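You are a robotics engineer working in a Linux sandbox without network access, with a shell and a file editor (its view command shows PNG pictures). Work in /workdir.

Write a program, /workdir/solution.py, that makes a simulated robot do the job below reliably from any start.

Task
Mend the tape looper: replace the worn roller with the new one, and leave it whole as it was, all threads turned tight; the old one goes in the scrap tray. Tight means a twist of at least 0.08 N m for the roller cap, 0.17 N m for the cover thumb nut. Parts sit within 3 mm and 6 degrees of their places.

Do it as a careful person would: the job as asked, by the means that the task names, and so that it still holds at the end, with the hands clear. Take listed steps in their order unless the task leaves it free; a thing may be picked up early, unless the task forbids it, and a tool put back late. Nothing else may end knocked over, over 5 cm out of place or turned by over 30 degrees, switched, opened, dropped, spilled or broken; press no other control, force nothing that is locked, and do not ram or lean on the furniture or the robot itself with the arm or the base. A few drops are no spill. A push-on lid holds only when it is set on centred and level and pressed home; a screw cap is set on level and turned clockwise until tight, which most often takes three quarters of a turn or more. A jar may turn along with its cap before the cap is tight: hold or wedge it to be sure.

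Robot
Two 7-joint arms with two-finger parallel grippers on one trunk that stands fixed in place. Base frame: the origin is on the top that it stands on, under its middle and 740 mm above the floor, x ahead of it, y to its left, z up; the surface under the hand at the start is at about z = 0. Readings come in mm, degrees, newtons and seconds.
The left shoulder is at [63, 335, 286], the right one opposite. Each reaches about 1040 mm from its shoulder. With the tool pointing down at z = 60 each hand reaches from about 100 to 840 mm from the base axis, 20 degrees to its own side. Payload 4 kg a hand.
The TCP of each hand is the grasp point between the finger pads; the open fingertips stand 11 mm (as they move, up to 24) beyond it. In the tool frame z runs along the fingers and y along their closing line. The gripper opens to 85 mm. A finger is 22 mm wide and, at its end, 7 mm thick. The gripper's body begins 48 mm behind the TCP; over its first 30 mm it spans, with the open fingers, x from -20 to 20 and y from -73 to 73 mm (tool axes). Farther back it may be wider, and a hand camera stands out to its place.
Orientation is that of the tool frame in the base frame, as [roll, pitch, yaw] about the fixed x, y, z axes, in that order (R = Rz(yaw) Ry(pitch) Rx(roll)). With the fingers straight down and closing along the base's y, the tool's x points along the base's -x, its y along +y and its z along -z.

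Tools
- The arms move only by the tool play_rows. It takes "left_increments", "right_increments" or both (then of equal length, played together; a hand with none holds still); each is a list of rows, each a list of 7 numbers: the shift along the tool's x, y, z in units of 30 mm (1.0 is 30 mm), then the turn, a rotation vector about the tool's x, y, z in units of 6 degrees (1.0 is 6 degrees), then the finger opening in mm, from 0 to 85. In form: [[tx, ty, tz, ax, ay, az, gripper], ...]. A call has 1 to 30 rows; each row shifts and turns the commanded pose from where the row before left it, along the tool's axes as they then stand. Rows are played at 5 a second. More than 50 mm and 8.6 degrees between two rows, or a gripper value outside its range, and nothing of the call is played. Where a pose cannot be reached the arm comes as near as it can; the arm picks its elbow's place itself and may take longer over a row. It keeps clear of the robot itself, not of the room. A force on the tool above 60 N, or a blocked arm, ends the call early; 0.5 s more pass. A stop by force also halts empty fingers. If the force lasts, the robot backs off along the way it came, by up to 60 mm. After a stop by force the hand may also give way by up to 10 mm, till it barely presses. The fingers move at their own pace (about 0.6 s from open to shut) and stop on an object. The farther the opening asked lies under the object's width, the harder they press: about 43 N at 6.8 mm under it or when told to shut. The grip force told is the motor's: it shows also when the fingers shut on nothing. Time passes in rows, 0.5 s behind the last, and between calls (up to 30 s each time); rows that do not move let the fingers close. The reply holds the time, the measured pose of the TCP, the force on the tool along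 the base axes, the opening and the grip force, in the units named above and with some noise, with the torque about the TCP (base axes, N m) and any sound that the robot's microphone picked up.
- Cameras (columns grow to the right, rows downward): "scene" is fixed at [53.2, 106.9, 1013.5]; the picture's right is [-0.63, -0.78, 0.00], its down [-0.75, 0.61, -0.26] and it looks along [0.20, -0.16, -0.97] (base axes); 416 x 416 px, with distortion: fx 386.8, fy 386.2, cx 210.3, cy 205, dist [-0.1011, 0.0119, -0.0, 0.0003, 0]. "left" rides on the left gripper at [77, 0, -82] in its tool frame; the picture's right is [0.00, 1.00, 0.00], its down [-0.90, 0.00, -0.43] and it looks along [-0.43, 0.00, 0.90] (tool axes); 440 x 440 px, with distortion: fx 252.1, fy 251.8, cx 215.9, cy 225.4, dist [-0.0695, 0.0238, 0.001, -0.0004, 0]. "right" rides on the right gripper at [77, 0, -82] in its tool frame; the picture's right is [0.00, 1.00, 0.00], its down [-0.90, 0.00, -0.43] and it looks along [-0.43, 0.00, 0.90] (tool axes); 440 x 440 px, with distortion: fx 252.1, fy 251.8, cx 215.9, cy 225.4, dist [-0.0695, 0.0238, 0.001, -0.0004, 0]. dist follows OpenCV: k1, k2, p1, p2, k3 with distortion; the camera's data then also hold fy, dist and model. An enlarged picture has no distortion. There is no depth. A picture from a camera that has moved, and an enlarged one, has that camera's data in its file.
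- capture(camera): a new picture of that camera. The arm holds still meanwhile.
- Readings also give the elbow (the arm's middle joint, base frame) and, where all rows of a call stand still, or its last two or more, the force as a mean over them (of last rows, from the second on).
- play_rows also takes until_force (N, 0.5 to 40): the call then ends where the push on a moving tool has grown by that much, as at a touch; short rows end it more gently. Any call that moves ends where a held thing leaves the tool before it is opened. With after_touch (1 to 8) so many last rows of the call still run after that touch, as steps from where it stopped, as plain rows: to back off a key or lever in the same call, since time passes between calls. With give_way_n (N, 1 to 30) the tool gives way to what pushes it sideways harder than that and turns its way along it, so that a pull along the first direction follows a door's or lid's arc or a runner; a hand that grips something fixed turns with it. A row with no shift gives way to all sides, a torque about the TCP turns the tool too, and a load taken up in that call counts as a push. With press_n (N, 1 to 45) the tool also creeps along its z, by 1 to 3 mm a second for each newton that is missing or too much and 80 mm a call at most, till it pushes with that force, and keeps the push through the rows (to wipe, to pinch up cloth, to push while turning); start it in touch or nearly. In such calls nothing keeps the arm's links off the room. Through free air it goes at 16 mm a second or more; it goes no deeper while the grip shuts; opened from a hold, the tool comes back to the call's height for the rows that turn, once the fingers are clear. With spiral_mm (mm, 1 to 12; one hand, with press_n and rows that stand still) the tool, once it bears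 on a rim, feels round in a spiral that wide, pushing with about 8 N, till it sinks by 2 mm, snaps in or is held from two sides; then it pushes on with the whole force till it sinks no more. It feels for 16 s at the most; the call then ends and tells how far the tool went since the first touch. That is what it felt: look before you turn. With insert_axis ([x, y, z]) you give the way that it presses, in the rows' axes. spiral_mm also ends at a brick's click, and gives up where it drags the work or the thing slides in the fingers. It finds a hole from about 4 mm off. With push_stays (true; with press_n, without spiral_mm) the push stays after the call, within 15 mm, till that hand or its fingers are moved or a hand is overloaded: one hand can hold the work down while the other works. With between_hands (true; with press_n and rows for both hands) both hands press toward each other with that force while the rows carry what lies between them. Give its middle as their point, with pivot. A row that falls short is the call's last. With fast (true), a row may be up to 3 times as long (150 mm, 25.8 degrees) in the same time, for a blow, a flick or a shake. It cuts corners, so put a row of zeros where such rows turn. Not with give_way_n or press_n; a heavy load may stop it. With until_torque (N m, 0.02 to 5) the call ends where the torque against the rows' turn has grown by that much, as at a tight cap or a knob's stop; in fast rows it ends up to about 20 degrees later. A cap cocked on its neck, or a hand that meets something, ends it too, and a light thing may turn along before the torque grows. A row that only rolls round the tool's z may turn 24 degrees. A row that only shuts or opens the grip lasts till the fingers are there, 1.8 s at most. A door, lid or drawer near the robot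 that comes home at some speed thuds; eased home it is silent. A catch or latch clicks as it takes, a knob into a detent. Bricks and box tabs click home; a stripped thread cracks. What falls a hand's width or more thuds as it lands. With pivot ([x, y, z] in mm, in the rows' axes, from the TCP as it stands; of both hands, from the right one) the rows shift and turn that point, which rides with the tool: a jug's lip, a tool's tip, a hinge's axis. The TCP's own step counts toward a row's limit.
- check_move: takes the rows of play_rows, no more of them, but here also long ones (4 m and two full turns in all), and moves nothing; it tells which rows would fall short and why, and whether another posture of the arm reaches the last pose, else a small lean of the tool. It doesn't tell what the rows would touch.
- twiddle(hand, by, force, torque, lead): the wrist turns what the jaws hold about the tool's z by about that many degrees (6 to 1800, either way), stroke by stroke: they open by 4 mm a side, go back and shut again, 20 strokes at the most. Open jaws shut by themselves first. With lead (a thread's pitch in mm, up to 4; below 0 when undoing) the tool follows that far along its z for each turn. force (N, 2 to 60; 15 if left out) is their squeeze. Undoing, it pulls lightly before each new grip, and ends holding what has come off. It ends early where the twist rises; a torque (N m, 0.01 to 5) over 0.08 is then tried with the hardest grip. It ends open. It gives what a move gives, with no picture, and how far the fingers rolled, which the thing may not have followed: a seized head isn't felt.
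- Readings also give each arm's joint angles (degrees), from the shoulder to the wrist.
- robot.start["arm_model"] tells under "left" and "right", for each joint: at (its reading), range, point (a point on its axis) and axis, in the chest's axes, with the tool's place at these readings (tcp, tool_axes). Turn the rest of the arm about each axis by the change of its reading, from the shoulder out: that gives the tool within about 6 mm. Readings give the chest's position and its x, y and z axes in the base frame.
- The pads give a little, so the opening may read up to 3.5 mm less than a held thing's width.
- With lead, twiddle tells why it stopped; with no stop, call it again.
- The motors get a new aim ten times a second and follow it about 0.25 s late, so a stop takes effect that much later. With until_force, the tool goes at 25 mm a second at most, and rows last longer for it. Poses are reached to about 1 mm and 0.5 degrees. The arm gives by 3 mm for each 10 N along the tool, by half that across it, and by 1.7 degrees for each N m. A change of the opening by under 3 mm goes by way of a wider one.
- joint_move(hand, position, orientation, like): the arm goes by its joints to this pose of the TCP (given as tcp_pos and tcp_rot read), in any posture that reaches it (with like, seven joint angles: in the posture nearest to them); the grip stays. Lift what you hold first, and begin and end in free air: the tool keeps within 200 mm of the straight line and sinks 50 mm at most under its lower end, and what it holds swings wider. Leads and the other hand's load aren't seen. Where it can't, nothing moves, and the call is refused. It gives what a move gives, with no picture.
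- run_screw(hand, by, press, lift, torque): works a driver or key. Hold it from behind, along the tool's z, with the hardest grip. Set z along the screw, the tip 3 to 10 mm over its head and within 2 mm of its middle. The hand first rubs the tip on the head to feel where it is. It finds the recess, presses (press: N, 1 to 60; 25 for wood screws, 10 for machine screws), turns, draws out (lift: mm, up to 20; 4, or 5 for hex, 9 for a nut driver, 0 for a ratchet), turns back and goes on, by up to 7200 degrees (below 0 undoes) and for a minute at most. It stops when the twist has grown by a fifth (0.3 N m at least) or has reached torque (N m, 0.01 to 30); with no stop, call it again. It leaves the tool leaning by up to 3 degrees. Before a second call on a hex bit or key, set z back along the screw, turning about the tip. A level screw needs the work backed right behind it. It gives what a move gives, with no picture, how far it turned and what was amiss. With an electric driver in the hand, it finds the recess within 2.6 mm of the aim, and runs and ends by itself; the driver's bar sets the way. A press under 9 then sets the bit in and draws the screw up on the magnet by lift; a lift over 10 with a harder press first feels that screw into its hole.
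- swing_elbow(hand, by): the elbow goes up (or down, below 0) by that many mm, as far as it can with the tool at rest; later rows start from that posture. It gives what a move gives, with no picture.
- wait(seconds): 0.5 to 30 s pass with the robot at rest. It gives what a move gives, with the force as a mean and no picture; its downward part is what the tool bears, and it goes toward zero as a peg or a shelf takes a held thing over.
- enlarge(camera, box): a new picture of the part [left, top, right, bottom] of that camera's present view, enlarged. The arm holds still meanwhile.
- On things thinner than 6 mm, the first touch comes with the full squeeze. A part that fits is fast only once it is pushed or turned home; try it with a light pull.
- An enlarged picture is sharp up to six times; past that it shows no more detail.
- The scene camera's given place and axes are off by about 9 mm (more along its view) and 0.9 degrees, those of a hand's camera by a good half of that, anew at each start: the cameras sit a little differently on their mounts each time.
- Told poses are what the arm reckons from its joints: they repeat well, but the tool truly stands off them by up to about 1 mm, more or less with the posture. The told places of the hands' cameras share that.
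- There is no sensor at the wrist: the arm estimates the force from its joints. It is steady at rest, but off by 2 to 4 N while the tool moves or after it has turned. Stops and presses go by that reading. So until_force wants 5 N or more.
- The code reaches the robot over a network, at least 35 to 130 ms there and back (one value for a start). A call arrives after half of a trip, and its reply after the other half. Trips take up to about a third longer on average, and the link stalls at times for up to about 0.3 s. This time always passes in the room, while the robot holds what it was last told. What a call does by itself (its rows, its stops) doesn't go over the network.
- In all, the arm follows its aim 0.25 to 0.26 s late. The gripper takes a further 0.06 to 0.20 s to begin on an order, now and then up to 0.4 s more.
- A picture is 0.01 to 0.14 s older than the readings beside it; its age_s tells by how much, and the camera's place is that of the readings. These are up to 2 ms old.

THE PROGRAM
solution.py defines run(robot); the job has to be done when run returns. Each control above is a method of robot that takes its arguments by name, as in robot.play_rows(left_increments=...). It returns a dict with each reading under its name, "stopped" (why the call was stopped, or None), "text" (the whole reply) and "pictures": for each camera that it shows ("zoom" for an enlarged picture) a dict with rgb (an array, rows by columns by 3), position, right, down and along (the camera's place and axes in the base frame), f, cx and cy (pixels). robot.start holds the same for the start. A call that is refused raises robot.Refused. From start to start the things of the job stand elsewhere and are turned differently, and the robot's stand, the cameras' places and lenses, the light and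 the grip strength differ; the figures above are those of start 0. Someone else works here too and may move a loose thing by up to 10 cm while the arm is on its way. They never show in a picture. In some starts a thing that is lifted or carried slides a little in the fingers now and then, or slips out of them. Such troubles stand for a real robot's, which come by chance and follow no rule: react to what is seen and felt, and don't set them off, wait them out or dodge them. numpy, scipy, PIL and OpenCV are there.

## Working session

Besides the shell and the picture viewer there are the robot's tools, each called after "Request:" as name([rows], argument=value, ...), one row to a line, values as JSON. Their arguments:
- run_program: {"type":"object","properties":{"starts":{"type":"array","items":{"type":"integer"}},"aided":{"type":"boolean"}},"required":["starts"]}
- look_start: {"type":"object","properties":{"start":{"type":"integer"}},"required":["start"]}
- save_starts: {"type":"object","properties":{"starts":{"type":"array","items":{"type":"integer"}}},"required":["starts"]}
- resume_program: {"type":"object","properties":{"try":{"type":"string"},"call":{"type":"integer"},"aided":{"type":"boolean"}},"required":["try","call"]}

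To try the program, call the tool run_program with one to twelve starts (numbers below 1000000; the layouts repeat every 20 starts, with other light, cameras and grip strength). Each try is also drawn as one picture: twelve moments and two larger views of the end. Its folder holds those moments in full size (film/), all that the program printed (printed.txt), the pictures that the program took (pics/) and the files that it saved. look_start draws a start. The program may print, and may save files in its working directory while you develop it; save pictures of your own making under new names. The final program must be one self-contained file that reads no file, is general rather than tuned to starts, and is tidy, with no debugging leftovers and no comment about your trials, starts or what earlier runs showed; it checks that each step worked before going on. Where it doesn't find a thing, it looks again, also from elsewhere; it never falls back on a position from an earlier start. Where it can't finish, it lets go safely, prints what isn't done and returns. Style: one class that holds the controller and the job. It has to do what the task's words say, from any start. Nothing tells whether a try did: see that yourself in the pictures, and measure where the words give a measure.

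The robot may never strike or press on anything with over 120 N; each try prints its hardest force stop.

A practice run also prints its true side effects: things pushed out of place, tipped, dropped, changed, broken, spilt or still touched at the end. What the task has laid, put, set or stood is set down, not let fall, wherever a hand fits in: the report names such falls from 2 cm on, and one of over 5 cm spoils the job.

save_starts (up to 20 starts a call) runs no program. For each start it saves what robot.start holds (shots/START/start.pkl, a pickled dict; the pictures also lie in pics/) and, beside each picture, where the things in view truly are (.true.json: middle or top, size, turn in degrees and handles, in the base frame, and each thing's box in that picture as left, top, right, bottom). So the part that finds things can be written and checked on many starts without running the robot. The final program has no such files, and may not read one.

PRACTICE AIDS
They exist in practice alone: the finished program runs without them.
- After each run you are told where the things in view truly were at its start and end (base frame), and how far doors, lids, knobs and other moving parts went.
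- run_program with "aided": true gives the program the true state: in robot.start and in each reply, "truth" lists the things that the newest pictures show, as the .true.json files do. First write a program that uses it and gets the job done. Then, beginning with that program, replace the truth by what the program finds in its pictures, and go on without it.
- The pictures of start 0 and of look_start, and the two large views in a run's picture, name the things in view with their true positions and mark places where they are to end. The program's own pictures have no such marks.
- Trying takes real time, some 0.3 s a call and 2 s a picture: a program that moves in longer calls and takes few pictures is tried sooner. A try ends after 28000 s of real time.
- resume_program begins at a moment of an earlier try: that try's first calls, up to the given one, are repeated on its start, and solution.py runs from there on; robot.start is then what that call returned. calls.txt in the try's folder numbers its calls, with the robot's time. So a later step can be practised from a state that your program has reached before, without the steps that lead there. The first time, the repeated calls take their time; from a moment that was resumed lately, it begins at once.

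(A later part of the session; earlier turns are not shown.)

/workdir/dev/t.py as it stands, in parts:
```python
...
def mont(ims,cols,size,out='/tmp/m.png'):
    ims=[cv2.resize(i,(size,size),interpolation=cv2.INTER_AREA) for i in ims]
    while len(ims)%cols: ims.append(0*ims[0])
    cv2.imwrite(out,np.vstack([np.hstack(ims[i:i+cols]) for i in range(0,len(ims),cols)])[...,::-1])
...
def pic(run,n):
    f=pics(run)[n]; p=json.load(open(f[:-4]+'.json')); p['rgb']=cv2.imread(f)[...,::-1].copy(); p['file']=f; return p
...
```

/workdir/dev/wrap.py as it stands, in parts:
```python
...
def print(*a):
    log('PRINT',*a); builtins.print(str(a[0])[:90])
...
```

```bash
cd /workdir; grep -n "STEP\|PRINT\|SPOTS\|EXAM" runs/026_start48/log.txt | sed -n '/fit.*new/,$p' | cut -c1-220 | head -60; ls runs/026_start48; cat dev/t.py | head -60
```

```text
269:272 STEP fit new roller t 467.1 looper [270.45 -75.6    0.     0.     0.    -0.02]
277:279 EXAM new roller right [ 169.83 -156.77   12.11   -0.18  -17.73  180.  ] 0.80
284:284 EXAM new roller right [ 170.12 -156.02   14.4     4.58  -28.59  195.  ] 0.80
291:289 EXAM new roller right [ 170.47 -156.51   14.91    0.24  -31.9   195.  ] 0.81
299:PRINT Setback: the new roller left the fingers.
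303:302 SPOTS [ 171. -162.    8.] [ 237. -504.    8.] [ 237. -552.    8.] [ 321. -201.   17.]
307:303 EXAM new roller right [ 170.59 -161.59   14.97   -0.18  -32.29  180.  ] 0.80
313:308 EXAM new roller right [ 170.39 -160.66   14.42    5.57  -28.56  195.  ] 0.84
320:313 EXAM new roller right [ 170.21 -161.2    14.24    0.16  -28.1   180.  ] 0.82
340:337 EXAM new roller right [ 597.39 -406.73    7.67   -0.07    0.22    0.  ] 0.91
351:PRINT Setback: the fingers did not close on the new roller.
359:354 EXAM new roller right [ 609.46 -412.67    7.61   -0.02    0.03   -0.  ] 0.00
362:358 SPOTS [ 402. -348.   21.] [ 393. -186.   66.] [ 570. -303.    8.]
366:359 EXAM new roller right [ 406.62 -357.61   29.38   93.05   -1.63  270.  ] 0.37
370:360 EXAM new roller right [ 389.77 -184.35   71.13  -57.61    0.24   90.  ] 0.30
374:361 EXAM new roller right [ 571.1  -299.43    7.6     0.01    0.02   -0.  ] 0.00
377:364 SPOTS [ 408. -192.   17.] [ 240. -555.    8.] [ 237. -504.    8.] [ 402. -345.   21.]
381:365 EXAM new roller scene [ 410.03 -191.01   26.71   -0.2    63.79    0.  ] 0.30
385:366 EXAM new roller scene [ 240.01 -551.63   17.09   49.33    0.99  270.  ] 0.39
389:367 EXAM new roller scene [ 240.04 -503.94   17.3    52.15    0.04  270.  ] 0.19
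393:368 EXAM new roller scene [ 399.57 -347.59   30.6    58.17    1.12  270.  ] 0.35
395:371 SPOTS [ 402. -342.   21.] [327. -72.  66.] [324. -96.  66.] [ 657. -465.    8.]
399:372 EXAM new roller right [ 395.73 -339.33   29.19    0.71   91.5     0.  ] 0.31
403:373 EXAM new roller right [325.43 -64.46  74.1   63.4  -64.95 225.  ] 0.38
407:374 EXAM new roller right [315.57 -94.59  74.2  -64.45  65.04  45.  ] 0.27
411:375 EXAM new roller right [ 667.17 -459.62   13.98  -23.57  -12.62  120.  ] 0.28
413:378 SPOTS [ 240. -552.    8.] [ 237. -504.    8.] [ 210. -495.    8.] [ 210. -543.    8.]
417:379 EXAM new roller right [ 237.89 -547.73   15.02   32.56   -0.11  270.  ] 0.44
421:380 EXAM new roller right [ 242.71 -500.16   15.38   34.87   -0.11  270.  ] 0.40
425:381 EXAM new roller right [ 211.83 -495.77    7.61   -0.03    0.01    0.  ] 0.00
429:382 EXAM new roller right [ 211.45 -540.95    7.6     0.02   -0.     -0.  ] 0.00
435:387 EXAM new roller right [ 241.84 -552.14   17.69   61.76   -0.17  270.  ] 0.30
438:391 SPOTS [ 240. -552.    8.] [ 240. -501.    8.] [ 393. -225.   17.] [ 321. -225.   17.]
442:392 EXAM new roller right [ 242.31 -546.22   13.54   24.44   -0.27  255.  ] 0.44
446:393 EXAM new roller right [ 241.3  -507.44    7.61    0.03    0.      0.  ] 0.21
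450:394 EXAM new roller right [ 400.77 -211.79   25.5     2.27  -94.07  180.  ] 0.29
454:395 EXAM new roller right [ 325.61 -212.23   25.01    2.38   89.89   -0.  ] 0.27
460:400 EXAM new roller right [ 241.58 -551.26   17.6    58.      1.37  270.  ] 0.09
463:404 SPOTS [ 402. -348.   21.]
467:405 EXAM new roller right [ 389.97 -350.79   20.61   -0.01   -0.03    0.  ] 0.25
469:408 SPOTS
472:411 SPOTS [405. 183.  21.] [297.  84.  17.] [ 360. -189.   66.] [291.  12.  66.]
476:412 EXAM new roller right [404.33 174.84  20.62   0.06  -0.06  -0.  ] 0.00
480:413 EXAM new roller right [293.48  80.96  22.57 -24.6    0.45  75.  ] 0.34
484:414 EXAM new roller right [ 359.88 -190.12   71.01  -34.79   -0.02   90.  ] 0.54
488:415 EXAM new roller right [290.05  10.08  71.22 -22.86  -0.16  75.  ] 0.61
495:421 EXAM new roller right [279.35   2.06  74.01 -60.58 -66.48 135.  ] 0.14
496:PRINT Setback: the new roller was not found where the hand can get at it.
504:429 EXAM new roller right [ 608.63 -412.5     7.61   -0.02    0.03    0.  ] 0.00
507:433 SPOTS [ 402. -348.   21.] [ 393. -186.   66.]
511:434 EXAM new roller right [ 394.74 -350.18   20.6     0.01   -0.02    0.  ] 0.26
515:435 EXAM new roller right [ 389.78 -184.93   72.07  -57.64    1.01   90.  ] 0.25
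518:438 SPOTS [ 408. -195.   17.] [ 240. -555.    8.] [ 240. -507.    8.] [ 402. -342.   21.]
522:439 EXAM new roller scene [ 405.54 -197.6    25.15   64.29  -64.66  225.  ] 0.24
526:440 EXAM new roller scene [ 240.07 -550.76   16.74   45.46    1.58  270.  ] 0.27
530:441 EXAM new roller scene [ 240.5  -514.76   16.21  -78.01  -41.6   120.  ] 0.19
534:442 EXAM new roller scene [ 394.48 -347.59   30.57   57.14    3.43  270.  ] 0.35
536:445 SPOTS [ 402. -342.   21.] [ 657. -462.    8.] [324. -72.  66.] [ 402. -309.   21.]
540:446 EXAM new roller right [ 395.39 -339.2    29.22    1.75   91.7    -0.  ] 0.30
544:447 EXAM new roller right [ 665.89 -459.62   10.8   -11.91   -2.5    90.  ] 0.26
calls.txt
f001.pkl
f002.pkl
f003.pkl
f004.pkl
f005.pkl
f006.pkl
f007.pkl
f008.pkl
f009.pkl
f010.pkl
f011.pkl
f012.pkl
f013.pkl
f014.pkl
f015.pkl
f016.pkl
f017.pkl
f018.pkl
f019.pkl
f020.pkl
f021.pkl
f022.pkl
f023.pkl
f024.pkl
f025.pkl
f026.pkl
f027.pkl
f028.pkl
f029.pkl
f030.pkl
f031.pkl
f032.pkl
f033.pkl
f034.pkl
f035.pkl
f036.pkl
f037.pkl
f038.pkl
f039.pkl
f040.pkl
f041.pkl
f042.pkl
f043.pkl
f044.pkl
f045.pkl
f046.pkl
f047.pkl
f048.pkl
f049.pkl
f050.pkl
f051.pkl
f052.pkl
f053.pkl
f054.pkl
f055.pkl
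f056.pkl
f057.pkl
f058.pkl
f059.pkl
f060.pkl
f061.pkl
f062.pkl
f063.pkl
f064.pkl
f065.pkl
f066.pkl
f067.pkl
f068.pkl
f069.pkl
f070.pkl
f071.pkl
f072.pkl
f073.pkl
f074.pkl
f075.pkl
f076.pkl
f077.pkl
f078.pkl
f079.pkl
f080.pkl
f081.pkl
f082.pkl
f083.pkl
f084.pkl
f085.pkl
f086.pkl
f087.pkl
f088.pkl
f089.pkl
f090.pkl
f091.pkl
f092.pkl
f093.pkl
f094.pkl
f095.pkl
f096.pkl
f097.pkl
f098.pkl
f099.pkl
f100.pkl
f101.pkl
f102.pkl
f103.pkl
f104.pkl
f105.pkl
f106.pkl
f107.pkl
f108.pkl
f109.pkl
f110.pkl
f111.pkl
f112.pkl
f113.pkl
f114.pkl
f115.pkl
f116.pkl
f117.pkl
f118.pkl
f119.pkl
f120.pkl
f121.pkl
f122.pkl
f123.pkl
f124.pkl
f125.pkl
f126.pkl
f127.pkl
f128.pkl
f129.pkl
f130.pkl
f131.pkl
f132.pkl
f133.pkl
f134.pkl
f135.pkl
f136.pkl
f137.pkl
f138.pkl
f139.pkl
f140.pkl
f141.pkl
f142.pkl
f143.pkl
f144.pkl
f145.pkl
f146.pkl
f147.pkl
f148.pkl
f149.pkl
f150.pkl
f151.pkl
f152.pkl
f153.pkl
f154.pkl
f155.pkl
f156.pkl
f157.pkl
f158.pkl
f159.pkl
f160.pkl
f161.pkl
f162.pkl
f163.pkl
f164.pkl
f165.pkl
f166.pkl
f167.pkl
f168.pkl
f169.pkl
f170.pkl
f171.pkl
f172.pkl
f173.pkl
f174.pkl
f175.pkl
f176.pkl
f177.pkl
f178.pkl
f179.pkl
f180.pkl
f181.pkl
f182.pkl
f183.pkl
f184.pkl
f185.pkl
f186.pkl
f187.pkl
f188.pkl
f189.pkl
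f190.pkl
f191.pkl
f192.pkl
f193.pkl
f194.pkl
f195.pkl
f196.pkl
f197.pkl
f198.pkl
f199.pkl
f200.pkl
f201.pkl
f202.pkl
f203.pkl
f204.pkl
f205.pkl
f206.pkl
f207.pkl
f208.pkl
f209.pkl
f210.pkl
f211.pkl
f212.pkl
f213.pkl
f214.pkl
f215.pkl
f216.pkl
f217.pkl
f218.pkl
f219.pkl
f220.pkl
f221.pkl
f222.pkl
f223.pkl
f224.pkl
f225.pkl
f226.pkl
f227.pkl
f228.pkl
f229.pkl
f230.pkl
f231.pkl
f232.pkl
f233.pkl
f234.pkl
f235.pkl
f236.pkl
f237.pkl
f238.pkl
f239.pkl
f240.pkl
f241.pkl
f242.pkl
f243.pkl
f244.pkl
f245.pkl
f246.pkl
f247.pkl
f248.pkl
f249.pkl
f250.pkl
f251.pkl
f252.pkl
f253.pkl
f254.pkl
f255.pkl
f256.pkl
f257.pkl
f258.pkl
f259.pkl
f260.pkl
f261.pkl
f262.pkl
f263.pkl
f264.pkl
f265.pkl
f266.pkl
f267.pkl
f268.pkl
f269.pkl
f270.pkl
f271.pkl
f272.pkl
f273.pkl
f274.pkl
f275.pkl
f276.pkl
f277.pkl
f278.pkl
f279.pkl
f280.pkl
f281.pkl
f282.pkl
f283.pkl
f284.pkl
f285.pkl
f286.pkl
f287.pkl
f288.pkl
f289.pkl
f290.pkl
f291.pkl
f292.pkl
f293.pkl
f294.pkl
f295.pkl
f296.pkl
f297.pkl
f298.pkl
f299.pkl
f300.pkl
f301.pkl
f302.pkl
f303.pkl
f304.pkl
f305.pkl
f306.pkl
f307.pkl
f308.pkl
f309.pkl
f310.pkl
f311.pkl
f312.pkl
f313.pkl
f314.pkl
f315.pkl
f316.pkl
f317.pkl
f318.pkl
f319.pkl
f320.pkl
f321.pkl
f322.pkl
f323.pkl
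f324.pkl
f325.pkl
f326.pkl
f327.pkl
f328.pkl
f329.pkl
f330.pkl
f331.pkl
f332.pkl
f333.pkl
f334.pkl
f335.pkl
f336.pkl
f337.pkl
f338.pkl
f339.pkl
f340.pkl
f341.pkl
f342.pkl
f343.pkl
f344.pkl
f345.pkl
f346.pkl
f347.pkl
f348.pkl
f349.pkl
f350.pkl
f351.pkl
f352.pkl
f353.pkl
f354.pkl
f355.pkl
f356.pkl
f357.pkl
f358.pkl
f359.pkl
f360.pkl
f361.pkl
f362.pkl
f363.pkl
f364.pkl
f365.pkl
f366.pkl
f367.pkl
f368.pkl
f369.pkl
f370.pkl
f371.pkl
f372.pkl
f373.pkl
f374.pkl
f375.pkl
f376.pkl
f377.pkl
f378.pkl
f379.pkl
f380.pkl
f381.pkl
f382.pkl
f383.pkl
f384.pkl
f385.pkl
f386.pkl
f387.pkl
f388.pkl
f389.pkl
f390.pkl
f391.pkl
f392.pkl
f393.pkl
f394.pkl
f395.pkl
f396.pkl
film
film.png
log.txt
pics
printed.txt
solution.py
state0.pkl
state114.pkl
state178.pkl
state202.pkl
state244.pkl
state272.pkl
state33.pkl
state52.pkl
state672.pkl
state675.pkl
import sys,pickle,json,time,glob; sys.path.insert(0,'/workdir/dev')
from main import *
import main
np.set_printoptions(suppress=True, precision=2, linewidth=200)
def job(s=1):
    return LooperRepair(SimpleNamespace(start=pickle.load(open(f'/workdir/shots/{s}/start.pkl','rb'))))
def overlay(j,v,shape,pose,label='',k=2,crop=None):
    im=cv2.resize(v.picture['rgb'],None,fx=k,fy=k,interpolation=cv2.INTER_CUBIC).copy()
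    _,px,_=j.draw(v,shape,pose)
    for u in px: cv2.circle(im,tuple(int(x) for x in np.round(((u+.5)*k-.5)*16)),24,(0,255,0),-1,cv2.LINE_AA,4)
    if crop:
        c=(px.max(0)+px.min(0))/2*k; h=min(int(max(np.ptp(px,axis=0))*k*crop/2),len(im)//2); c=np.clip(c,h,len(im)-h).astype(int); im=cv2.resize(im[c[1]-h:c[1]+h,c[0]-h:c[0]+h],im.shape[:2],interpolation=cv2.INTER_CUBIC)
    cv2.putText(im,label,(5,18*k),0,0.55*k,(255,0,255),k)
    return im
def mont(ims,cols,size,out='/tmp/m.png'):
    ims=[cv2.resize(i,(size,size),interpolation=cv2.INTER_AREA) for i in ims]
    while len(ims)%cols: ims.append(0*ims[0])
    cv2.imwrite(out,np.vstack([np.hstack(ims[i:i+cols]) for i in range(0,len(ims),cols)])[...,::-1])
def rec(run,k):
    d=pickle.load(open(f'/workdir/runs/{run}/f{k:03d}.pkl','rb')); d['view']=SimpleNamespace(picture=d['picture'],eye=d['eye'],axes=d['axes'],fields={}); d['tag']=f'{run[1:3]}_{run[9:]}#{k}'; return d
def recs(pat,**want):
    for f in sorted(glob.glob(f'/workdir/runs/{pat}/f*.pkl')):
        d=rec(f.split('/')[-2],int(f[-7:-4]))
        if all(d[k]==v for k,v in want.items()): yield d
def show(ds,cols=4,size=400,crop=1.5):
    j=job(); mont([overlay(j,d['view'],getattr(main,d['shape']),d['pose'],d['tag']+' %.2f'%d['score'],crop=crop) for d in ds],cols,size)
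def restore(run,n=None,s=1):
    j=job(s); fs=sorted(glob.glob(f'/workdir/runs/{run}/state*.pkl'),key=lambda f:int(f.split('state')[-1][:-4]))
    f=[f for f in fs if n is None or int(f.split('state')[-1][:-4])<=n][-1]
    st=pickle.load(open(f,'rb'))
    for p,(pose,w) in zip(j.parts,st.pop('parts')): p.pose,p.wound=pose,w
    vars(j).update(st); j.can_travel=lambda *a:True
    if 'backdrop' not in st and j.mat is not None: j.find_mat([j.view(rec(run,1)['picture'],j.corrections['scene'])])
    return j
def pics(run):
    fs=sorted(glob.glob(f'/workdir/runs/{run}/pics/*.png'),key=lambda f:int(f.split('/')[-1].split('_')[0]))[3:]
    ns=[int(l.split()[0]) for l in open(f'/workdir/runs/{run}/calls.txt') if 'capture' in l or 'enlarge' in l]
    return dict(zip(ns,fs))
def pic(run,n):
    f=pics(run)[n]; p=json.load(open(f[:-4]+'.json')); p['rgb']=cv2.imread(f)[...,::-1].copy(); p['file']=f; return p
def tags(ts,cols=8,size=220):
    ims=[]
    for t in ts.split():
        a,k=t.split('#'); r,s=a.split('_'); im=rec(f'0{r}_start{s}',int(k))['picture']['rgb'].copy(); cv2.putText(im,t,(4,26),0,1,(255,0,255),2); ims.append(im)
    mont(ims,cols,size)
```

```bash
cd /workdir; sed -n '292,358p' runs/026_start48/log.txt | cut -c1-170; cat > /tmp/a.py <<'E'
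from t import *
ims=[]
for n in (289,313,337,354,358,364,371,375):
    try:
        im=pic('026_start48',n)['rgb'].copy(); cv2.putText(im,str(n),(4,26),0,1,(255,0,255),2); ims.append(im)
    except Exception as e: print(n,e)
mont(ims,4,420)
E
cd dev; PYTHONPATH=. python /tmp/a.py
```

```text
290 CALL fit/fetch_square/fetch/pick_up/fingers  t 491.4 w875 [ 166.7 -154.6   76.2  -10.2    6.2   21.9] F [-0.6, 0.0, -1.4] Tz 0.23 g 42.5 0.0 J [21, 33, -50, 136, 36, 
291 CALL fit/fetch_square/fetch/pick_up/descend/settle/move  t 492.4 w876 [ 165.8 -152.7   56.   -10.2    6.2   21.9] F [0.5, -0.6, 0.3] Tz 0.19 g 42.5 0.0 J [25, 36, -46
292 CALL fit/fetch_square/fetch/pick_up/descend/settle/move  t 493.4 w877 [ 166.1 -152.5   58.3  -10.1    6.1   21.9] F [0.0, -1.3, -1.0] Tz 0.14 g 42.5 0.0 J [25, 35, -4
293 CALL fit/fetch_square/fetch/pick_up/descend/move until_force=9 t 495.0 w878 [ 167.2 -155.5   37.   -10.2    6.2   21.9] F [-0.6, 0.7, 2.5] Tz 0.06 g 42.5 0.0 J [29, 3
294 CALL fit/fetch_square/fetch/pick_up/descend/settle/move  t 496.0 w879 [ 167.4 -155.4   37.3  -10.2    6.2   21.9] F [-0.5, 0.6, 2.1] Tz 0.04 g 42.5 0.0 J [29, 38, -40
295 CALL fit/fetch_square/fetch/pick_up/grip/fingers  t 497.2 w881 [ 167.4 -155.4   37.2  -10.2    6.2   21.9] F [-0.1, 0.8, 0.9] Tz 0.0 g 32.0 43.8 J [29, 38, -40, 138, 
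296 CALL fit/fetch_square/fetch/pick_up/move until_force=10 t 499.3 w887 [ 167.1 -155.4   64.   -10.1    6.1   21.9] F [0.1, 1.1, -2.4] Tz -0.15 g 0.0 33.3 J [24, 34, -47
PRINT Setback: the new roller left the fingers.
297 CALL back_off/fingers  t 500.3 w888 [ 167.  -155.5   63.9  -10.1    6.1   21.9] F [0.2, 0.9, -2.5] Tz -0.16 g 6.1 0.0 J [24, 34, -47, 137, 39, 37, 99] 
299 CALL back_off/rise/glide/move  t 501.8 w890 [ 167.4 -155.6  167.8  -10.1    6.1   21.9] F [0.9, -0.5, -2.3] Tz -0.04 g 6.1 0.2 J [3, 19, -67, 128, 18, 57, 119] 
301 CALL fit/fetch_square/fetch/pick_up/approach/leads/travel/glide/move  t 506.2 w894 [ 295.9  -72.7  299.7   -0.2    0.2 -101.5] F [0.5, 0.7, -1.6] Tz 0.03 g 85.3 0.1 J
302 SPOTS [ 171. -162.    8.] [ 237. -504.    8.] [ 237. -552.    8.] [ 321. -201.   17.]
303 FIND 48 make_out None 1 guess [ 171.  -162.     7.6] -> [ 165.07 -164.24    7.94   -0.01   -0.03   -0.  ] score 0.26 cpu 0.1 
303 FIND 49 make_out None 120 guess [ 171.  -162.    12.6] -> [ 169.82 -162.47   13.03   -0.18  -32.29  180.  ] score 0.87 cpu 0.7 
303 FIND 50 make_out None 13 guess [ 171.  -162.    12.6] -> [ 169.68 -162.89   11.72  -36.93   76.9    30.  ] score 0.44 cpu 0.2 
303 EXAM new roller right [ 170.59 -161.59   14.97   -0.18  -32.29  180.  ] 0.80
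306 CALL fit/fetch_square/fetch/pick_up/approach/confirm/travel/glide/move  t 512.5 w904 [ 166.4 -158.3  168.4  -17.8    2.1   24.7] F [-0.1, 0.7, -0.5] Tz 0.14 g 48.3 0.
307 CALL fit/fetch_square/fetch/pick_up/approach/confirm/travel/glide/move  t 513.9 w906 [ 164.9 -158.3   79.   -17.8    2.1   24.6] F [-1.9, 0.7, 0.5] Tz 0.07 g 48.3 0.0
308 FIND 51 make_out None 1 guess [ 170.6 -161.6    7.6] -> [ 167.71 -161.26    9.86    0.06   -0.05   -0.  ] score 0.51 cpu 0.1 
308 FIND 52 make_out None 120 guess [ 170.6 -161.6   12.6] -> [ 170.22 -160.66   14.78    5.57  -28.56  195.  ] score 0.91 cpu 0.7 
308 FIND 53 make_out None 15 guess [ 170.6 -161.6   12.6] -> [ 170.01 -159.54   15.14   89.82    1.23  270.  ] score 0.24 cpu 0.2 
308 EXAM new roller right [ 170.39 -160.66   14.42    5.57  -28.56  195.  ] 0.84
310 CALL fit/fetch_square/fetch/pick_up/approach/confirm/travel/glide/move  t 516.8 w910 [ 166.  -158.5  168.4  -17.8    2.    24.5] F [-0.8, 0.5, 0.7] Tz 0.02 g 48.3 0.1
311 CALL fit/fetch_square/fetch/pick_up/approach/confirm/travel/glide/move  t 518.0 w912 [ 167.6 -159.4  168.4  -10.6    6.2   23.6] F [-0.1, 1.8, -0.7] Tz 0.06 g 48.3 0.
312 CALL fit/fetch_square/fetch/pick_up/approach/confirm/travel/glide/move  t 519.5 w913 [ 166.3 -159.4   78.7  -10.7    6.2   23.5] F [0.1, 1.6, 0.1] Tz 0.01 g 48.3 0.0 
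313 FIND 54 make_out None 1 guess [ 170.4 -160.7    7.6] -> [ 167.71 -161.23    9.34    0.     -0.07   -0.  ] score 0.54 cpu 0.1 
313 FIND 55 make_out None 120 guess [ 170.4 -160.7   12.6] -> [ 170.42 -161.16   13.76    0.16  -28.1   180.  ] score 0.89 cpu 0.7 
313 FIND 56 make_out None 14 guess [ 170.4 -160.7   12.6] -> [ 168.56 -159.04   17.13   90.3     0.89  270.  ] score 0.34 cpu 0.2 
313 EXAM new roller right [ 170.21 -161.2    14.24    0.16  -28.1   180.  ] 0.82
314 CALL fit/fetch_square/fetch/pick_up/fingers  t 521.6 w917 [ 166.5 -159.4   78.8  -10.7    6.2   23.5] F [-0.4, 1.5, -0.3] Tz 0.0 g 42.2 0.1 J [19, 34, -54, 136, 38, 4
315 CALL fit/fetch_square/fetch/pick_up/descend/settle/move  t 522.8 w918 [ 165.1 -157.8   58.5  -10.7    6.2   23.5] F [-0.9, -0.1, 0.5] Tz 0.04 g 42.2 0.0 J [23, 37, -4
316 CALL fit/fetch_square/fetch/pick_up/descend/move until_force=9 t 524.4 w920 [ 166.  -159.9   36.9  -10.7    6.2   23.5] F [0.7, 1.9, 0.1] Tz 0.01 g 42.2 0.1 J [26, 40
317 CALL fit/fetch_square/fetch/pick_up/descend/settle/move  t 525.4 w921 [ 166.1 -159.8   37.1  -10.7    6.2   23.5] F [0.6, 2.0, 0.3] Tz -0.01 g 42.2 0.1 J [26, 39, -44
318 CALL fit/fetch_square/fetch/pick_up/descend/settle/move  t 526.5 w922 [ 166.4 -159.9   35.4  -10.7    6.2   23.5] F [1.2, 2.1, -0.5] Tz -0.04 g 42.2 0.1 J [27, 40, -4
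319 CALL fit/fetch_square/fetch/pick_up/grip/fingers  t 527.7 w924 [ 166.5 -159.9   35.3  -10.7    6.2   23.5] F [0.7, 1.9, -0.5] Tz -0.05 g 32.3 43.3 J [27, 40, -44, 139
320 CALL fit/fetch_square/fetch/pick_up/move until_force=10 t 529.7 w928 [ 166.9 -159.9   62.6  -10.6    6.2   23.5] F [-0.5, -0.7, -0.8] Tz -0.13 g 32.3 43.3 J [22, 36, 
322 CALL fit/fetch_square/park/rise/glide/move  t 531.7 w931 [ 166.8 -160.3  167.6  -10.7    6.2   23.5] F [0.0, -2.9, -0.8] Tz -0.18 g 32.3 43.8 J [0, 22, -72, 129, 21, 
326 CALL fit/fetch_square/park/set_down/travel/glide/move  t 536.0 w939 [ 379.9 -286.2  166.9    3.6  -12.1  -63.3] F [1.2, -0.1, -0.5] Tz -0.11 g 32.3 43.9 J [-38, 11, -
327 CALL fit/fetch_square/park/set_down/travel/glide/move  t 539.6 w945 [ 592.1 -411.2  165.3   17.8  -30.8 -150.2] F [2.1, -0.3, -1.6] Tz 0.08 g 32.3 43.3 J [-52, 36, -3
328 CALL fit/fetch_square/park/set_down/travel/glide/move  t 541.4 w948 [ 591.7 -410.2   40.9   17.9  -30.8 -150.1] F [1.9, 0.2, -2.6] Tz 0.03 g 32.3 43.7 J [-50, 53, -39
329 CALL fit/fetch_square/park/set_down/lower/move until_force=6.0 t 543.8 w951 [ 591.7 -410.6   28.7   17.9  -30.8 -150.1] F [-0.4, -2.2, 0.9] Tz 0.19 g 32.3 43.8 J [-50
330 CALL fit/fetch_square/park/set_down/release/fingers  t 544.8 w952 [ 591.7 -410.7   28.7   17.9  -30.8 -150.1] F [0.2, -2.7, 0.9] Tz 0.21 g 41.1 0.1 J [-50, 55, -38, 1
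331 CALL fit/fetch_square/park/set_down/move  t 546.2 w954 [ 592.1 -410.7   70.3   17.9  -30.8 -150.1] F [-0.5, -1.8, -0.7] Tz -0.01 g 41.1 0.0 J [-50, 49, -39, 112, -13,
333 CALL fit/fetch_square/fetch/pick_up/approach/confirm/travel/glide/move  t 548.1 w956 [ 591.9 -411.3  168.4   17.9  -30.8 -150.1] F [1.2, 0.3, 0.1] Tz -0.06 g 47.9 0.0
334 CALL fit/fetch_square/fetch/pick_up/approach/confirm/travel/glide/move  t 549.7 w957 [ 594.8 -408.4  167.4    9.1  -15.4 -149.8] F [0.3, -0.9, -1.5] Tz 0.09 g 47.9 0.
335 CALL fit/fetch_square/fetch/pick_up/approach/confirm/travel/glide/move  t 551.1 w959 [ 598.6 -406.3  168.2   -0.1    0.1 -149.9] F [0.7, -0.4, 0.6] Tz 0.06 g 47.9 0.1
336 CALL fit/fetch_square/fetch/pick_up/approach/confirm/travel/glide/move  t 552.5 w960 [ 597.8 -406.8   68.4   -0.1    0.1 -150. ] F [-0.3, -1.2, -0.3] Tz -0.06 g 47.9 
337 FIND 57 make_out None 1 guess [ 597.4 -407.3    7.6] -> [ 597.17 -406.84    7.22   -0.07    0.22    0.  ] score 0.91 cpu 0.1 
337 EXAM new roller right [ 597.39 -406.73    7.67   -0.07    0.22    0.  ] 0.91
338 CALL fit/fetch_square/fetch/pick_up/fingers  t 553.7 w962 [ 597.7 -406.8   68.3   -0.1    0.1 -150. ] F [-0.3, -1.1, -0.4] Tz -0.08 g 42.2 0.0 J [-14, 46, -9, 84, 9, 
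339 CALL fit/fetch_square/fetch/pick_up/descend/settle/move  t 554.8 w963 [ 597.4 -405.8   48.3   -0.1    0.1 -150. ] F [0.6, -1.9, -0.5] Tz 0.0 g 42.2 0.1 J [-13, 48, -9
340 CALL fit/fetch_square/fetch/pick_up/descend/settle/move  t 555.8 w965 [ 597.4 -407.6   48.8   -0.1    0.1 -150. ] F [0.1, -2.1, -0.3] Tz -0.04 g 42.2 0.0 J [-13, 48, 
341 CALL fit/fetch_square/fetch/pick_up/descend/settle/move  t 556.8 w965 [ 597.6 -406.    48.7   -0.1    0.1 -150. ] F [-0.1, -1.7, -0.6] Tz -0.08 g 42.2 0.0 J [-13, 48,
342 CALL fit/fetch_square/fetch/pick_up/descend/move until_force=9 t 558.4 w967 [ 597.4 -406.    26.2   -0.1    0.1 -150. ] F [-0.6, 1.8, 1.9] Tz 0.14 g 42.2 0.1 J [-13, 
343 CALL fit/fetch_square/fetch/pick_up/descend/settle/move  t 559.5 w968 [ 597.5 -406.1   26.6   -0.1    0.1 -150. ] F [-0.7, 1.2, 1.9] Tz 0.14 g 42.2 0.0 J [-13, 50, -8
344 CALL fit/fetch_square/fetch/pick_up/descend/settle/move  t 560.5 w969 [ 597.5 -407.6   26.7   -0.1    0.1 -150. ] F [-1.3, 0.7, 1.4] Tz 0.08 g 42.2 0.1 J [-13, 50, -9
345 CALL fit/fetch_square/fetch/pick_up/descend/settle/move  t 561.5 w970 [ 597.8 -406.1   26.6   -0.1    0.1 -150. ] F [-0.7, 0.7, 1.1] Tz 0.08 g 42.2 0.0 J [-13, 50, -8
346 CALL fit/fetch_square/fetch/pick_up/grip/fingers  t 563.2 w972 [ 597.8 -406.2   26.7   -0.1    0.1 -150. ] F [-1.3, 0.3, 1.1] Tz 0.07 g 0.0 35.4 J [-13, 50, -8, 85, 9
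347 CALL fit/fetch_square/fetch/pick_up/grip/release/fingers  t 564.4 w973 [ 597.8 -406.2   26.6   -0.1    0.1 -150. ] F [-1.2, 0.3, 0.9] Tz 0.07 g 42.5 0.0 J [-13, 50, -
PRINT Setback: the fingers did not close on the new roller.
348 CALL back_off/fingers  t 565.5 w974 [ 597.8 -406.2   26.6   -0.1    0.1 -150. ] F [-1.2, 0.3, 0.8] Tz 0.06 g 48.3 0.1 J [-13, 50, -8, 85, 9, 46, 31] 
350 CALL back_off/rise/glide/move  t 567.3 w976 [ 598.1 -406.5  168.4   -0.    -0.  -150. ] F [-1.0, 0.5, 0.1] Tz 0.11 g 48.3 0.2 J [-14, 39, -10, 77, 7, 64, 33] 
352 CALL fit/fetch_square/fetch/pick_up/approach/confirm/travel/glide/move  t 569.0 w978 [ 597.8 -407.1  167.8    0.1    0.1 -161.6] F [-0.5, 0.1, 0.8] Tz 0.16 g 48.3 0.1
353 CALL fit/fetch_square/fetch/pick_up/approach/confirm/travel/glide/move  t 570.5 w979 [ 596.7 -406.5   68.8    0.     0.2 -161.5] F [-0.6, 0.2, 2.1] Tz 0.12 g 48.3 0.0
354 FIND 58 make_out None 1 guess [ 597.4 -406.7    7.6] -> [ 609.48 -412.66    7.66   -0.02    0.03   -0.  ] score 0.13 cpu 0.1 
354 FIND 59 make_out None 120 guess [ 597.4 -406.7   12.6] -> [ 604.59 -415.82   12.71    0.28  -58.58  180.  ] score 0.40 cpu 0.6 
354 FIND 60 make_out None 14 guess [ 597.4 -406.7   12.6] -> [ 609.57 -407.31   13.14  -86.67  -23.84  105.  ] score 0.20 cpu 0.1 Traceback (most recent call last):
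  File "/tmp/a.py", line 1, in <module>
    from t import *
  File "/workdir/dev/t.py", line 2, in <module>
    from main import *
  File "/workdir/dev/main.py", line 11, in <module>
    import cv2
ModuleNotFoundError: No module named 'cv2'
```

View /tmp/m.png

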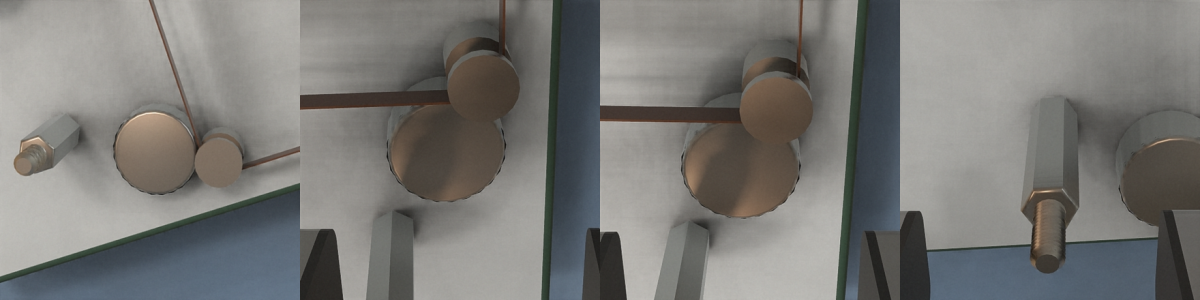

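```bash
cd /workdir/dev; echo $PYTHONPATH; cp /tmp/a.py a_tmp.py; python a_tmp.py; rm a_tmp.py; grep -o '"new[^}]*}' ../shots/8/pics/*scene*.true.json | head -2 | cut -c1-300; grep -n "EXAM new\|parts" ../runs/026_start48/log.txt | head -3 | cut -c1-200
```

```text
"new roller", "centre": [170.0, -157.0, 15.0], "size": [32.0, 31.0, 15.0], "yaw": -29.0, "tilt": 32, "foot_top_z": [-3.0, 32.0], "box": [210, 246, 222, 260]}
41:37 EXAM new roller scene [ 170.49 -156.8    14.96   -0.77  -32.19  195.  ] 0.83
47:42 EXAM new roller right [ 170.14 -156.88   12.74   -0.04  -20.57  180.  ] 0.84
54:47 EXAM new roller right [ 170.16 -155.44   14.65    9.05  -28.99  210.  ] 0.81
```

View /tmp/m.png

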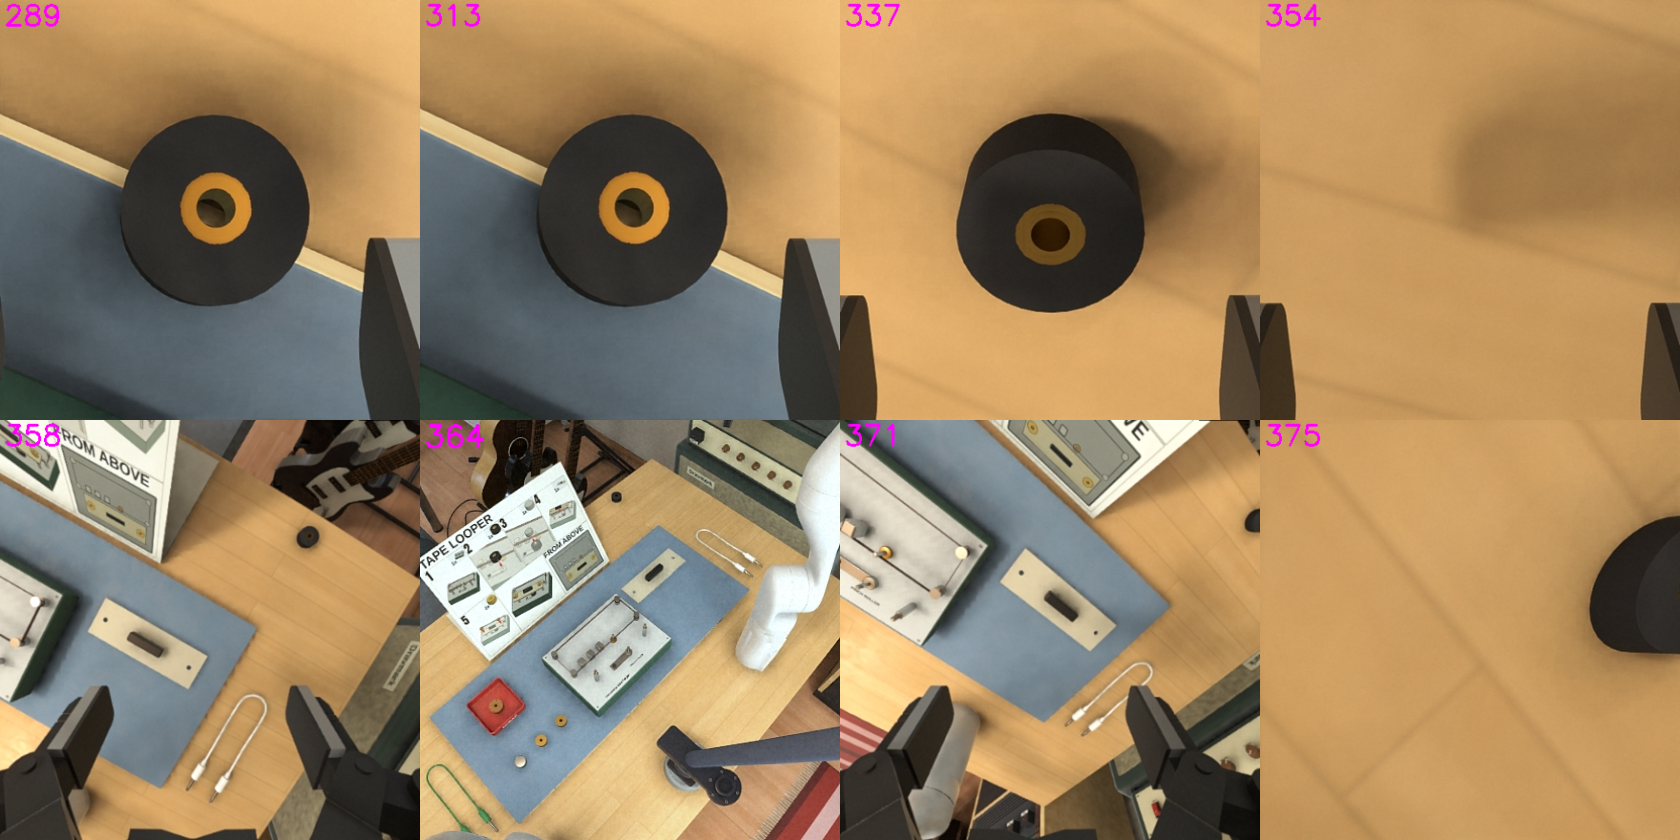

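```bash
cd /workdir; sed -n 1049,1385p dev/main.py
```

```text
    def quarters(self, part):
        """How many quarter turns a held part needs before the hand can stand it upright."""
        return int((self.slant(part) + SWING[0]) // 90) % (4 if part.upturned else 2)

    def placings(self, part, xy, floor, leans=(0,)):
        """Offers of hand poses that put the held part on a floor at xy, flat or leaning as given."""
        yaws = [self.mat[5] - 90] if part is self.cover else self.easy_yaw(xy) + np.arange(-120, 121, 15)
        quarters, level = self.quarters(part), SWING[0] - (self.slant(part) + SWING[0]) % 90
        on_side, offers = quarters % 2 or part.across < part.width, []
        for yaw, lean in product(yaws, leans):
            hand = self.pose((0, 0), 0, yaw, lean + level * (abs(level) > 3))
            middle = self.pose(xy, floor + (part.width / 2 if on_side else part.half), yaw)
            middle[2] += part.width / 2 * abs(np.sin(np.radians(lean)))
            hand[:3] = middle[:3] - self.to_base(hand, part.in_hand[:3, 3])
            tips = self.to_base(hand, [(x, 0, -TIP_LENGTH) for x in (-TIP_HALF_WIDTH, TIP_HALF_WIDTH)])
            hand[2] += max(0.0, floor + 1 - tips[:, 2].min())
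            swing = [self.hand_at(middle, (0, 8), angle) for angle in np.linspace(*SWING, 6) if quarters]
            offers.append((1.2 * abs(lean), hand, *swing))
        return offers

    def set_down(self, part, hand):
        """Lower the held part until it rests, let go, and right it if it does not stand upright."""
        self.travel(self.raised(hand, 16))
        self.lower(hand[2], 2.0)
        if self.aim[2] > hand[2] + 9:
            self.bare &= np.linalg.norm(TABLE - hand[:2], axis=2) > 20
            raise RuntimeError(f"something is in the way of the {part.name}")
        pose, quarters = self.held_pose(part), self.quarters(part)
        part.pose = self.pose(pose, self.ground(pose, part) + part.half, pose[5])
        self.release(part, 9.0)
        for to_go in range(quarters, 0, -1):
            self.quarter_turn(part, on_side=to_go % 2)
        self.move(self.raised(self.aim, 42), 15.0, pause=1)

    def quarter_turn(self, part, on_side):
        """Tip the part that rests between the open fingers from a face onto its side, or from its side onto a face."""
        now, then = (part.width / 2, part.half) if on_side else (part.half, part.width / 2)
        middle, turn = self.pose(part.pose, self.ground(part.pose) + now, self.aim[5]), np.radians(SWING[0])
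        tip = TIP_HALF_WIDTH * np.array([np.cos(turn), np.sin(turn)]) + 2 - [then, now]
        hand = self.hand_at(middle, tip, SWING[0])
        self.move(self.raised(self.aim, 6))
        self.glide(self.raised(hand, 6))
        self.settle(hand, 3.0)
        self.grip(part)
        self.move(self.raised(hand, 20), 5.0)
        middle[2] += then - now
        hand = self.hand_at(self.compose(middle, self.pose((0, 0), 0, 0, -90)), tip, SWING[0])
        self.glide(self.raised(hand, 14))
        self.lower(hand[2], 2.0)
        self.release(part, 9.0)

    def parking_places(self, free, need, overhang=12):
        """Where something with the half sizes given as need has level room within easy reach."""
        stretch = np.linalg.norm(TABLE - SHOULDER[:2], axis=2)
        beyond = np.abs(self.to_plan(self.mat, TABLE)) - self.mat_size
        return (ndimage.minimum_filter(free, [2 * int(half / CELL) + 1 for half in need], mode="constant")
                & ((beyond + need < [12, overhang]).all(-1) | ((beyond > need).any(-1) & (TABLE[..., 0] > 250)))
                & (stretch > 280) & (stretch < 675) & (np.linalg.norm(TABLE - SHOULDER[:2] * [1, -1], axis=2) > 195))

    def park(self, part):
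        """Stand the held part on a free place, if possible on the mat, leaving room for the cover to come."""
        self.rise()
        free = self.bare.copy()
        for pose, size, top in self.blocks(part):
            free &= (np.abs(self.to_plan(pose, TABLE)) > np.add(size, 22 if top > 50 else 6)).any(-1)
        seen_free, floors = free & self.bare_places(self.look("scene")), self.ground(TABLE, part)
        cost = np.linalg.norm(TABLE - self.aim[:2], axis=2)
        cost += 4 * np.maximum(np.abs(np.linalg.norm(TABLE - SHOULDER[:2], axis=2) - 490) - 160, 0)
        needs = [((45, 110), 12), ((38, 102), 40)] if part is self.cover else [((42, 42), 0), ((30, 30), 12)]
        if part is not self.cover and self.on_post(self.cover):
            for_cover = self.parking_places(free, (45, 110)) & (floors == MAT_Z)
            spoilt = cv2.boxFilter(1.0 * for_cover, -1, (int(262 / CELL), int(132 / CELL)), normalize=False)
            cost += 500 * (spoilt > 0.85 * for_cover.sum())
        for (need, overhang), floor, area in product(needs, (MAT_Z, 0.0), (seen_free, free)):
            places = self.parking_places(area, need, overhang) & (floors == floor)
            while np.isfinite(cost[places]).any():
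                xy = TABLE[places][cost[places].argmin()]
                with_regrip = [(*offer, self.pose(xy, floor + part.half + part.hold, offer[1][5]))
                               for offer in self.placings(part, xy, floor)]
                hand = self.best_stance(with_regrip, part, 8.0)
                if hand is not None:
                    return self.set_down(part, hand)
                cost[np.linalg.norm(TABLE - xy, axis=2) < 22] = np.inf
        raise RuntimeError(f"there is no room to put the {part.name} down")

    def fetch_square(self, part):
        """Get a part square in the hand, setting it down for a new grip where needed."""
        for _ in range(4):
            self.fetch(part)
            if abs(self.slant(part)) < 25:
                self.sight_held(part)
                if self.sits_well(part):
                    return
            self.park(part)
        raise RuntimeError(f"the {part.name} does not sit square in the fingers")

    def slide_on(self, part, top):
        """Lower the held part over the post(s) at the pose top, down to its seat or its thread."""
        entry = self.raised(top, part.half)
        depth = entry[2] - part.seat - PITCH * part.turns
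        for attempt in range(3):
            self.move(self.hand_for(part, self.raised(entry, 14)), 20.0, pause=1)
            self.sight_held(part)
            if not self.sits_well(part):
                raise RuntimeError(f"the {part.name} has shifted in the fingers")
            hand = self.hand_for(part, entry)
            self.settle(self.raised(hand, 2.5))
            touched = self.lower(hand[2] - depth, 1.2, 5.5)
            if attempt and part is not self.cover and self.hand()[2] > hand[2] - depth + 1.8:
                self.play(self.rows([self.aim] * 5), press_n=6, spiral_mm=3)
                self.aim = self.hand()
            if touched and abs(self.hand()[2] - (hand[2] - depth)) < 1.8:
                part.pose = self.raised(entry, -depth)
                return
            self.move(self.raised(self.aim, hand[2] + 5 - self.aim[2]), 4.0)
        raise RuntimeError(f"the {part.name} does not slide on")

    def hand_for(self, part, pose):
        """The hand pose that holds the part upright at a pose; only the cover's yaw matters."""
        yaw = self.aim[5]
        if part is self.cover:
            yaw = self.wrap(pose[5] - self.pose_of(part.in_hand)[5] + 90, 180.0) - 90
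        slant = self.slant(part)
        hand = self.pose((0, 0), 0, yaw, -slant if abs(slant) > (0.6 if part is self.cover else 1.5) else 0)
        foot = part.in_hand @ [0, 0, -part.half, 1]
        hand[:3] = pose[:3] - [0, 0, part.half] - self.to_base(hand, foot[:3])
        return hand

    def screw_on(self, part):
        """Start the held part on its thread, run it down with a light grip and tighten it."""
        start = self.frame(self.raised(self.aim, -1.0))
        axis = self.pose(self.to_base(self.aim, part.in_hand[:3, 3]), 0.0)
        from_axis = np.linalg.inv(self.frame(axis)) @ start
        poses = [self.pose_of(self.frame(axis - [0, 0, PITCH * turn / 360, 0, 0, turn]) @ from_axis, self.aim[5] - turn)
                 for turn in np.linspace(0, STROKE, 29)]
        self.grip(part, 5.0)
        rows, self.aim = self.rows([self.aim, *poses]), poses[-1]
        self.held, part.wound = None, STROKE
        self.play(rows)
        part.pose = self.raised(part.pose, -PITCH * STROKE / 360)
        self.release(part, 10.0)
        self.settle(self.pose(part.pose, part.pose[2] + part.hold, self.easy_yaw(part.pose)))
        while part.wound < 360 * part.turns - 130:
            self.stroke(part, 1, 4.0)
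        self.tighten(part)

    def tighten(self, part):
        """Turn a part until its torque has been felt twice, asking for less margin if the fingers slip."""
        felt = 0
        for count in range(7):
            torque = part.torque + TORQUE_MARGIN * max(0.4, 0.75 ** (count - felt))
            self.release(part, 8.0)
            self.settle(self.pose(part.pose, part.seat + part.hold, self.easy_yaw(part.pose) + 60))
            self.state = self.robot.twiddle(hand="right", by=400, force=15, torque=torque, lead=PITCH)
            self.aim, self.opening = self.hand(), self.state["right_opening"]
            felt += "torque asked for" in (self.state["stopped"] or "")
            if felt == 2:
                part.wound = 360.0 * part.turns
                return
        raise RuntimeError(f"the {part.name} does not get tight")

    def check_seated(self, part):
        """Rise from a fitted part and see that it is level and down on its seat."""
        self.move(self.raised(self.aim, 70 if part is self.cover else 42), 12.0, pause=1)
        seat = self.seat(part)
        for turn in (0, 60, -60):
            if turn:
                self.travel(self.pose(seat, self.aim[2], self.easy_yaw(seat) + turn))
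            view = self.look() if part is self.cover else self.look(at=seat, radius=part.width / 2 + 14)
            part.pose, score = self.find(view, part.shape, self.variants(seat, (0, 3, 6)), 7, 0.5, [2, 2, 3, 2, 2, 1])
            off = part.pose - seat
            if score > 0.4 and abs(off[2]) < 1.8 and self.tilt(off) < 4:
                part.pose = seat
                return
        raise RuntimeError(f"the {part.name} is not down on its seat")

    # ------------------------------------------------------------------ the job

    def survey(self):
        """Find the mat, the looper and the tray from several viewpoints, and calibrate the cameras."""
        self.retreat("left")
        self.retreat()
        scene, views = self.look("scene"), []
        for x, y, z in LOOKOUTS:
            self.travel(self.pose((x, y), z, -180))
            views.append(self.look())
        self.find_mat(views)
        self.find_looper([scene, *views])
        self.calibrate_hand()
        self.calibrate_scene(scene.picture)
        views = [self.view(view.picture, self.corrections["right"]) for view in views]
        self.find_mat(views)
        for view in views:
            self.find_tray(view)
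        for part in (*self.nuts, self.cover, self.cap, self.worn):
            part.pose = self.seat(part)

    def take_off(self, part):
        self.fetch(part)
        self.park(part)

    def seen_in_tray(self, part, camera="right"):
        """Look whether a part lies in the scrap tray."""
        pose, score = self.examine(part, self.pose(self.tray, TRAY_FLOOR_Z + part.half), 28, camera)
        seen = score > FAIR_MATCH and np.abs(self.to_plan(self.tray, pose)).max() < 42 and pose[2] < 33
        if seen:
            part.pose = pose
        return seen

    def scrap(self, part):
        """Stand a part in the scrap tray, unless it has slipped into a corner of it that the hand can't get at."""
        if part.dropped and self.seen_in_tray(part, self.sight_tray()) and self.grasp_pose(part, part.pose) is None:
            return
        self.fetch_square(part)
        self.sight_tray()
        hand = self.best_stance(self.placings(part, self.tray, TRAY_FLOOR_Z, range(-32, 33, 8)), part)
        if hand is None:
            raise RuntimeError("the hand cannot get into the scrap tray")
        self.set_down(part, hand)
        if not self.seen_in_tray(part):
            raise RuntimeError(f"the {part.name} is not seen in the tray")

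    def keep_scrapped(self, part):
        """See that a scrapped part is still in the tray, and put it back if it is not."""
        if self.held or not self.seen_in_tray(part, self.sight_tray()):
            self.scrap(part)

    def fit(self, part):
        """Put a round part on its post, and screw it tight if it has a thread."""
        self.fetch_square(part)
        turn = STROKE / 2 if part.turns else 0.0
        top = self.sight_post(part.post, part.post_shape, turn)
        self.travel(self.pose(top, self.aim[2], self.easy_yaw(top) + turn))
        self.slide_on(part, top)
        if part.turns:
            self.screw_on(part)
        self.release(part)
        self.check_seated(part)

    def fit_cover(self, part):
        if self.held:
            self.park(part)
        self.place_looper(*(self.sight_post(nut.post, STUD) for nut in self.nuts))
        self.fetch_square(part)
        top = self.pose(self.looper, STUD_TOP_Z, self.looper[5])
        self.travel(self.hand_for(part, self.raised(top, 28)))
        self.slide_on(part, top)
        self.release(part, 20.0)
        self.check_seated(part)

    def back_off(self):
        """After a setback, free the empty fingers and rise clear of the work."""
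        if not self.held:
            self.fingers(min(85.0, self.state["right_opening"] + 6))
        self.aim = self.hand()
        self.rise()

    def rise(self):
        clear = self.route(self.aim)[0]
        if self.twisted() or not self.can_travel(clear):
            self.retreat()
        else:
            self.glide(clear)

    def carry_out(self, step, *parts):
        """Do a step, trying anew after setbacks unless one keeps coming back; tell whether it was done."""
        setbacks = []
        while len(setbacks) < 9 and all(setbacks.count(setback) < 4 for setback in setbacks):
            try:
                if setbacks:
                    self.back_off()
                step(*parts)
                return True
            except (RuntimeError, self.robot.Refused) as setback:
                setbacks.append(str(setback))
                print(f"Setback: {setback}.")
        return False

    def let_go(self):
        """Lower whatever is still held until it rests, and open the fingers."""
        if self.held:
            self.aim = self.hand()
            self.lower(self.held.hold + self.held.half, 5.0)
            self.release(self.held)

    def withdraw(self):
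        """Put down whatever is held and take the hand clear; tell whether that was done."""
        self.carry_out(self.back_off)
        if self.held:
            self.carry_out(self.take_off, self.held)
        return self.carry_out(self.let_go) and self.carry_out(self.retreat)

    def opening_steps(self, parts):
        return {f"take off the {part.name}": (self.take_off, part) for part in parts}

    def closing_steps(self):
        return {"put the cover back": (self.fit_cover, self.cover),
                **{f"screw the {nut.name} tight": (self.fit, nut) for nut in self.nuts},
                "see that the worn roller is still in the tray": (self.keep_scrapped, self.worn)}

    def detour(self, steps, nut):
        """The steps to go on with when a nut has fallen where the cover keeps the hand from it."""
        in_the_way = [part for part in (*self.nuts, self.cover) if part is not nut and self.on_post(part)]
        inside = {name: step for name, step in steps.items() if name not in self.closing_steps()}
        return {**self.opening_steps([*in_the_way, nut]), **inside, **self.closing_steps()}

    def run(self):
        steps = {"find the looper": (self.survey,), "find the new roller": (self.approach, self.new),
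                 **self.opening_steps([*self.nuts, self.cover, self.cap]),
                 "put the worn roller in the scrap tray": (self.scrap, self.worn),
                 "fit the new roller": (self.fit, self.new), "screw the roller cap tight": (self.fit, self.cap),
                 **self.closing_steps()}
        detours = 0
        while steps:
            name, step = next(iter(steps.items()))
            if self.carry_out(*step):
                del steps[name]
                continue
            loose_nut = any(nut is step[-1] and not nut.wound for nut in self.nuts)
            if detours == 2 or not loose_nut or not self.on_post(self.cover):
                break
            steps, detours = self.detour(steps, step[-1]), detours + 1
        undone = list(steps) + ([] if self.withdraw() else ["take the hand clear"])
        print(f"Not done: {'; '.join(undone)}." if undone else "The tape looper is mended.")


def run(robot):
    LooperRepair(robot).run()
```

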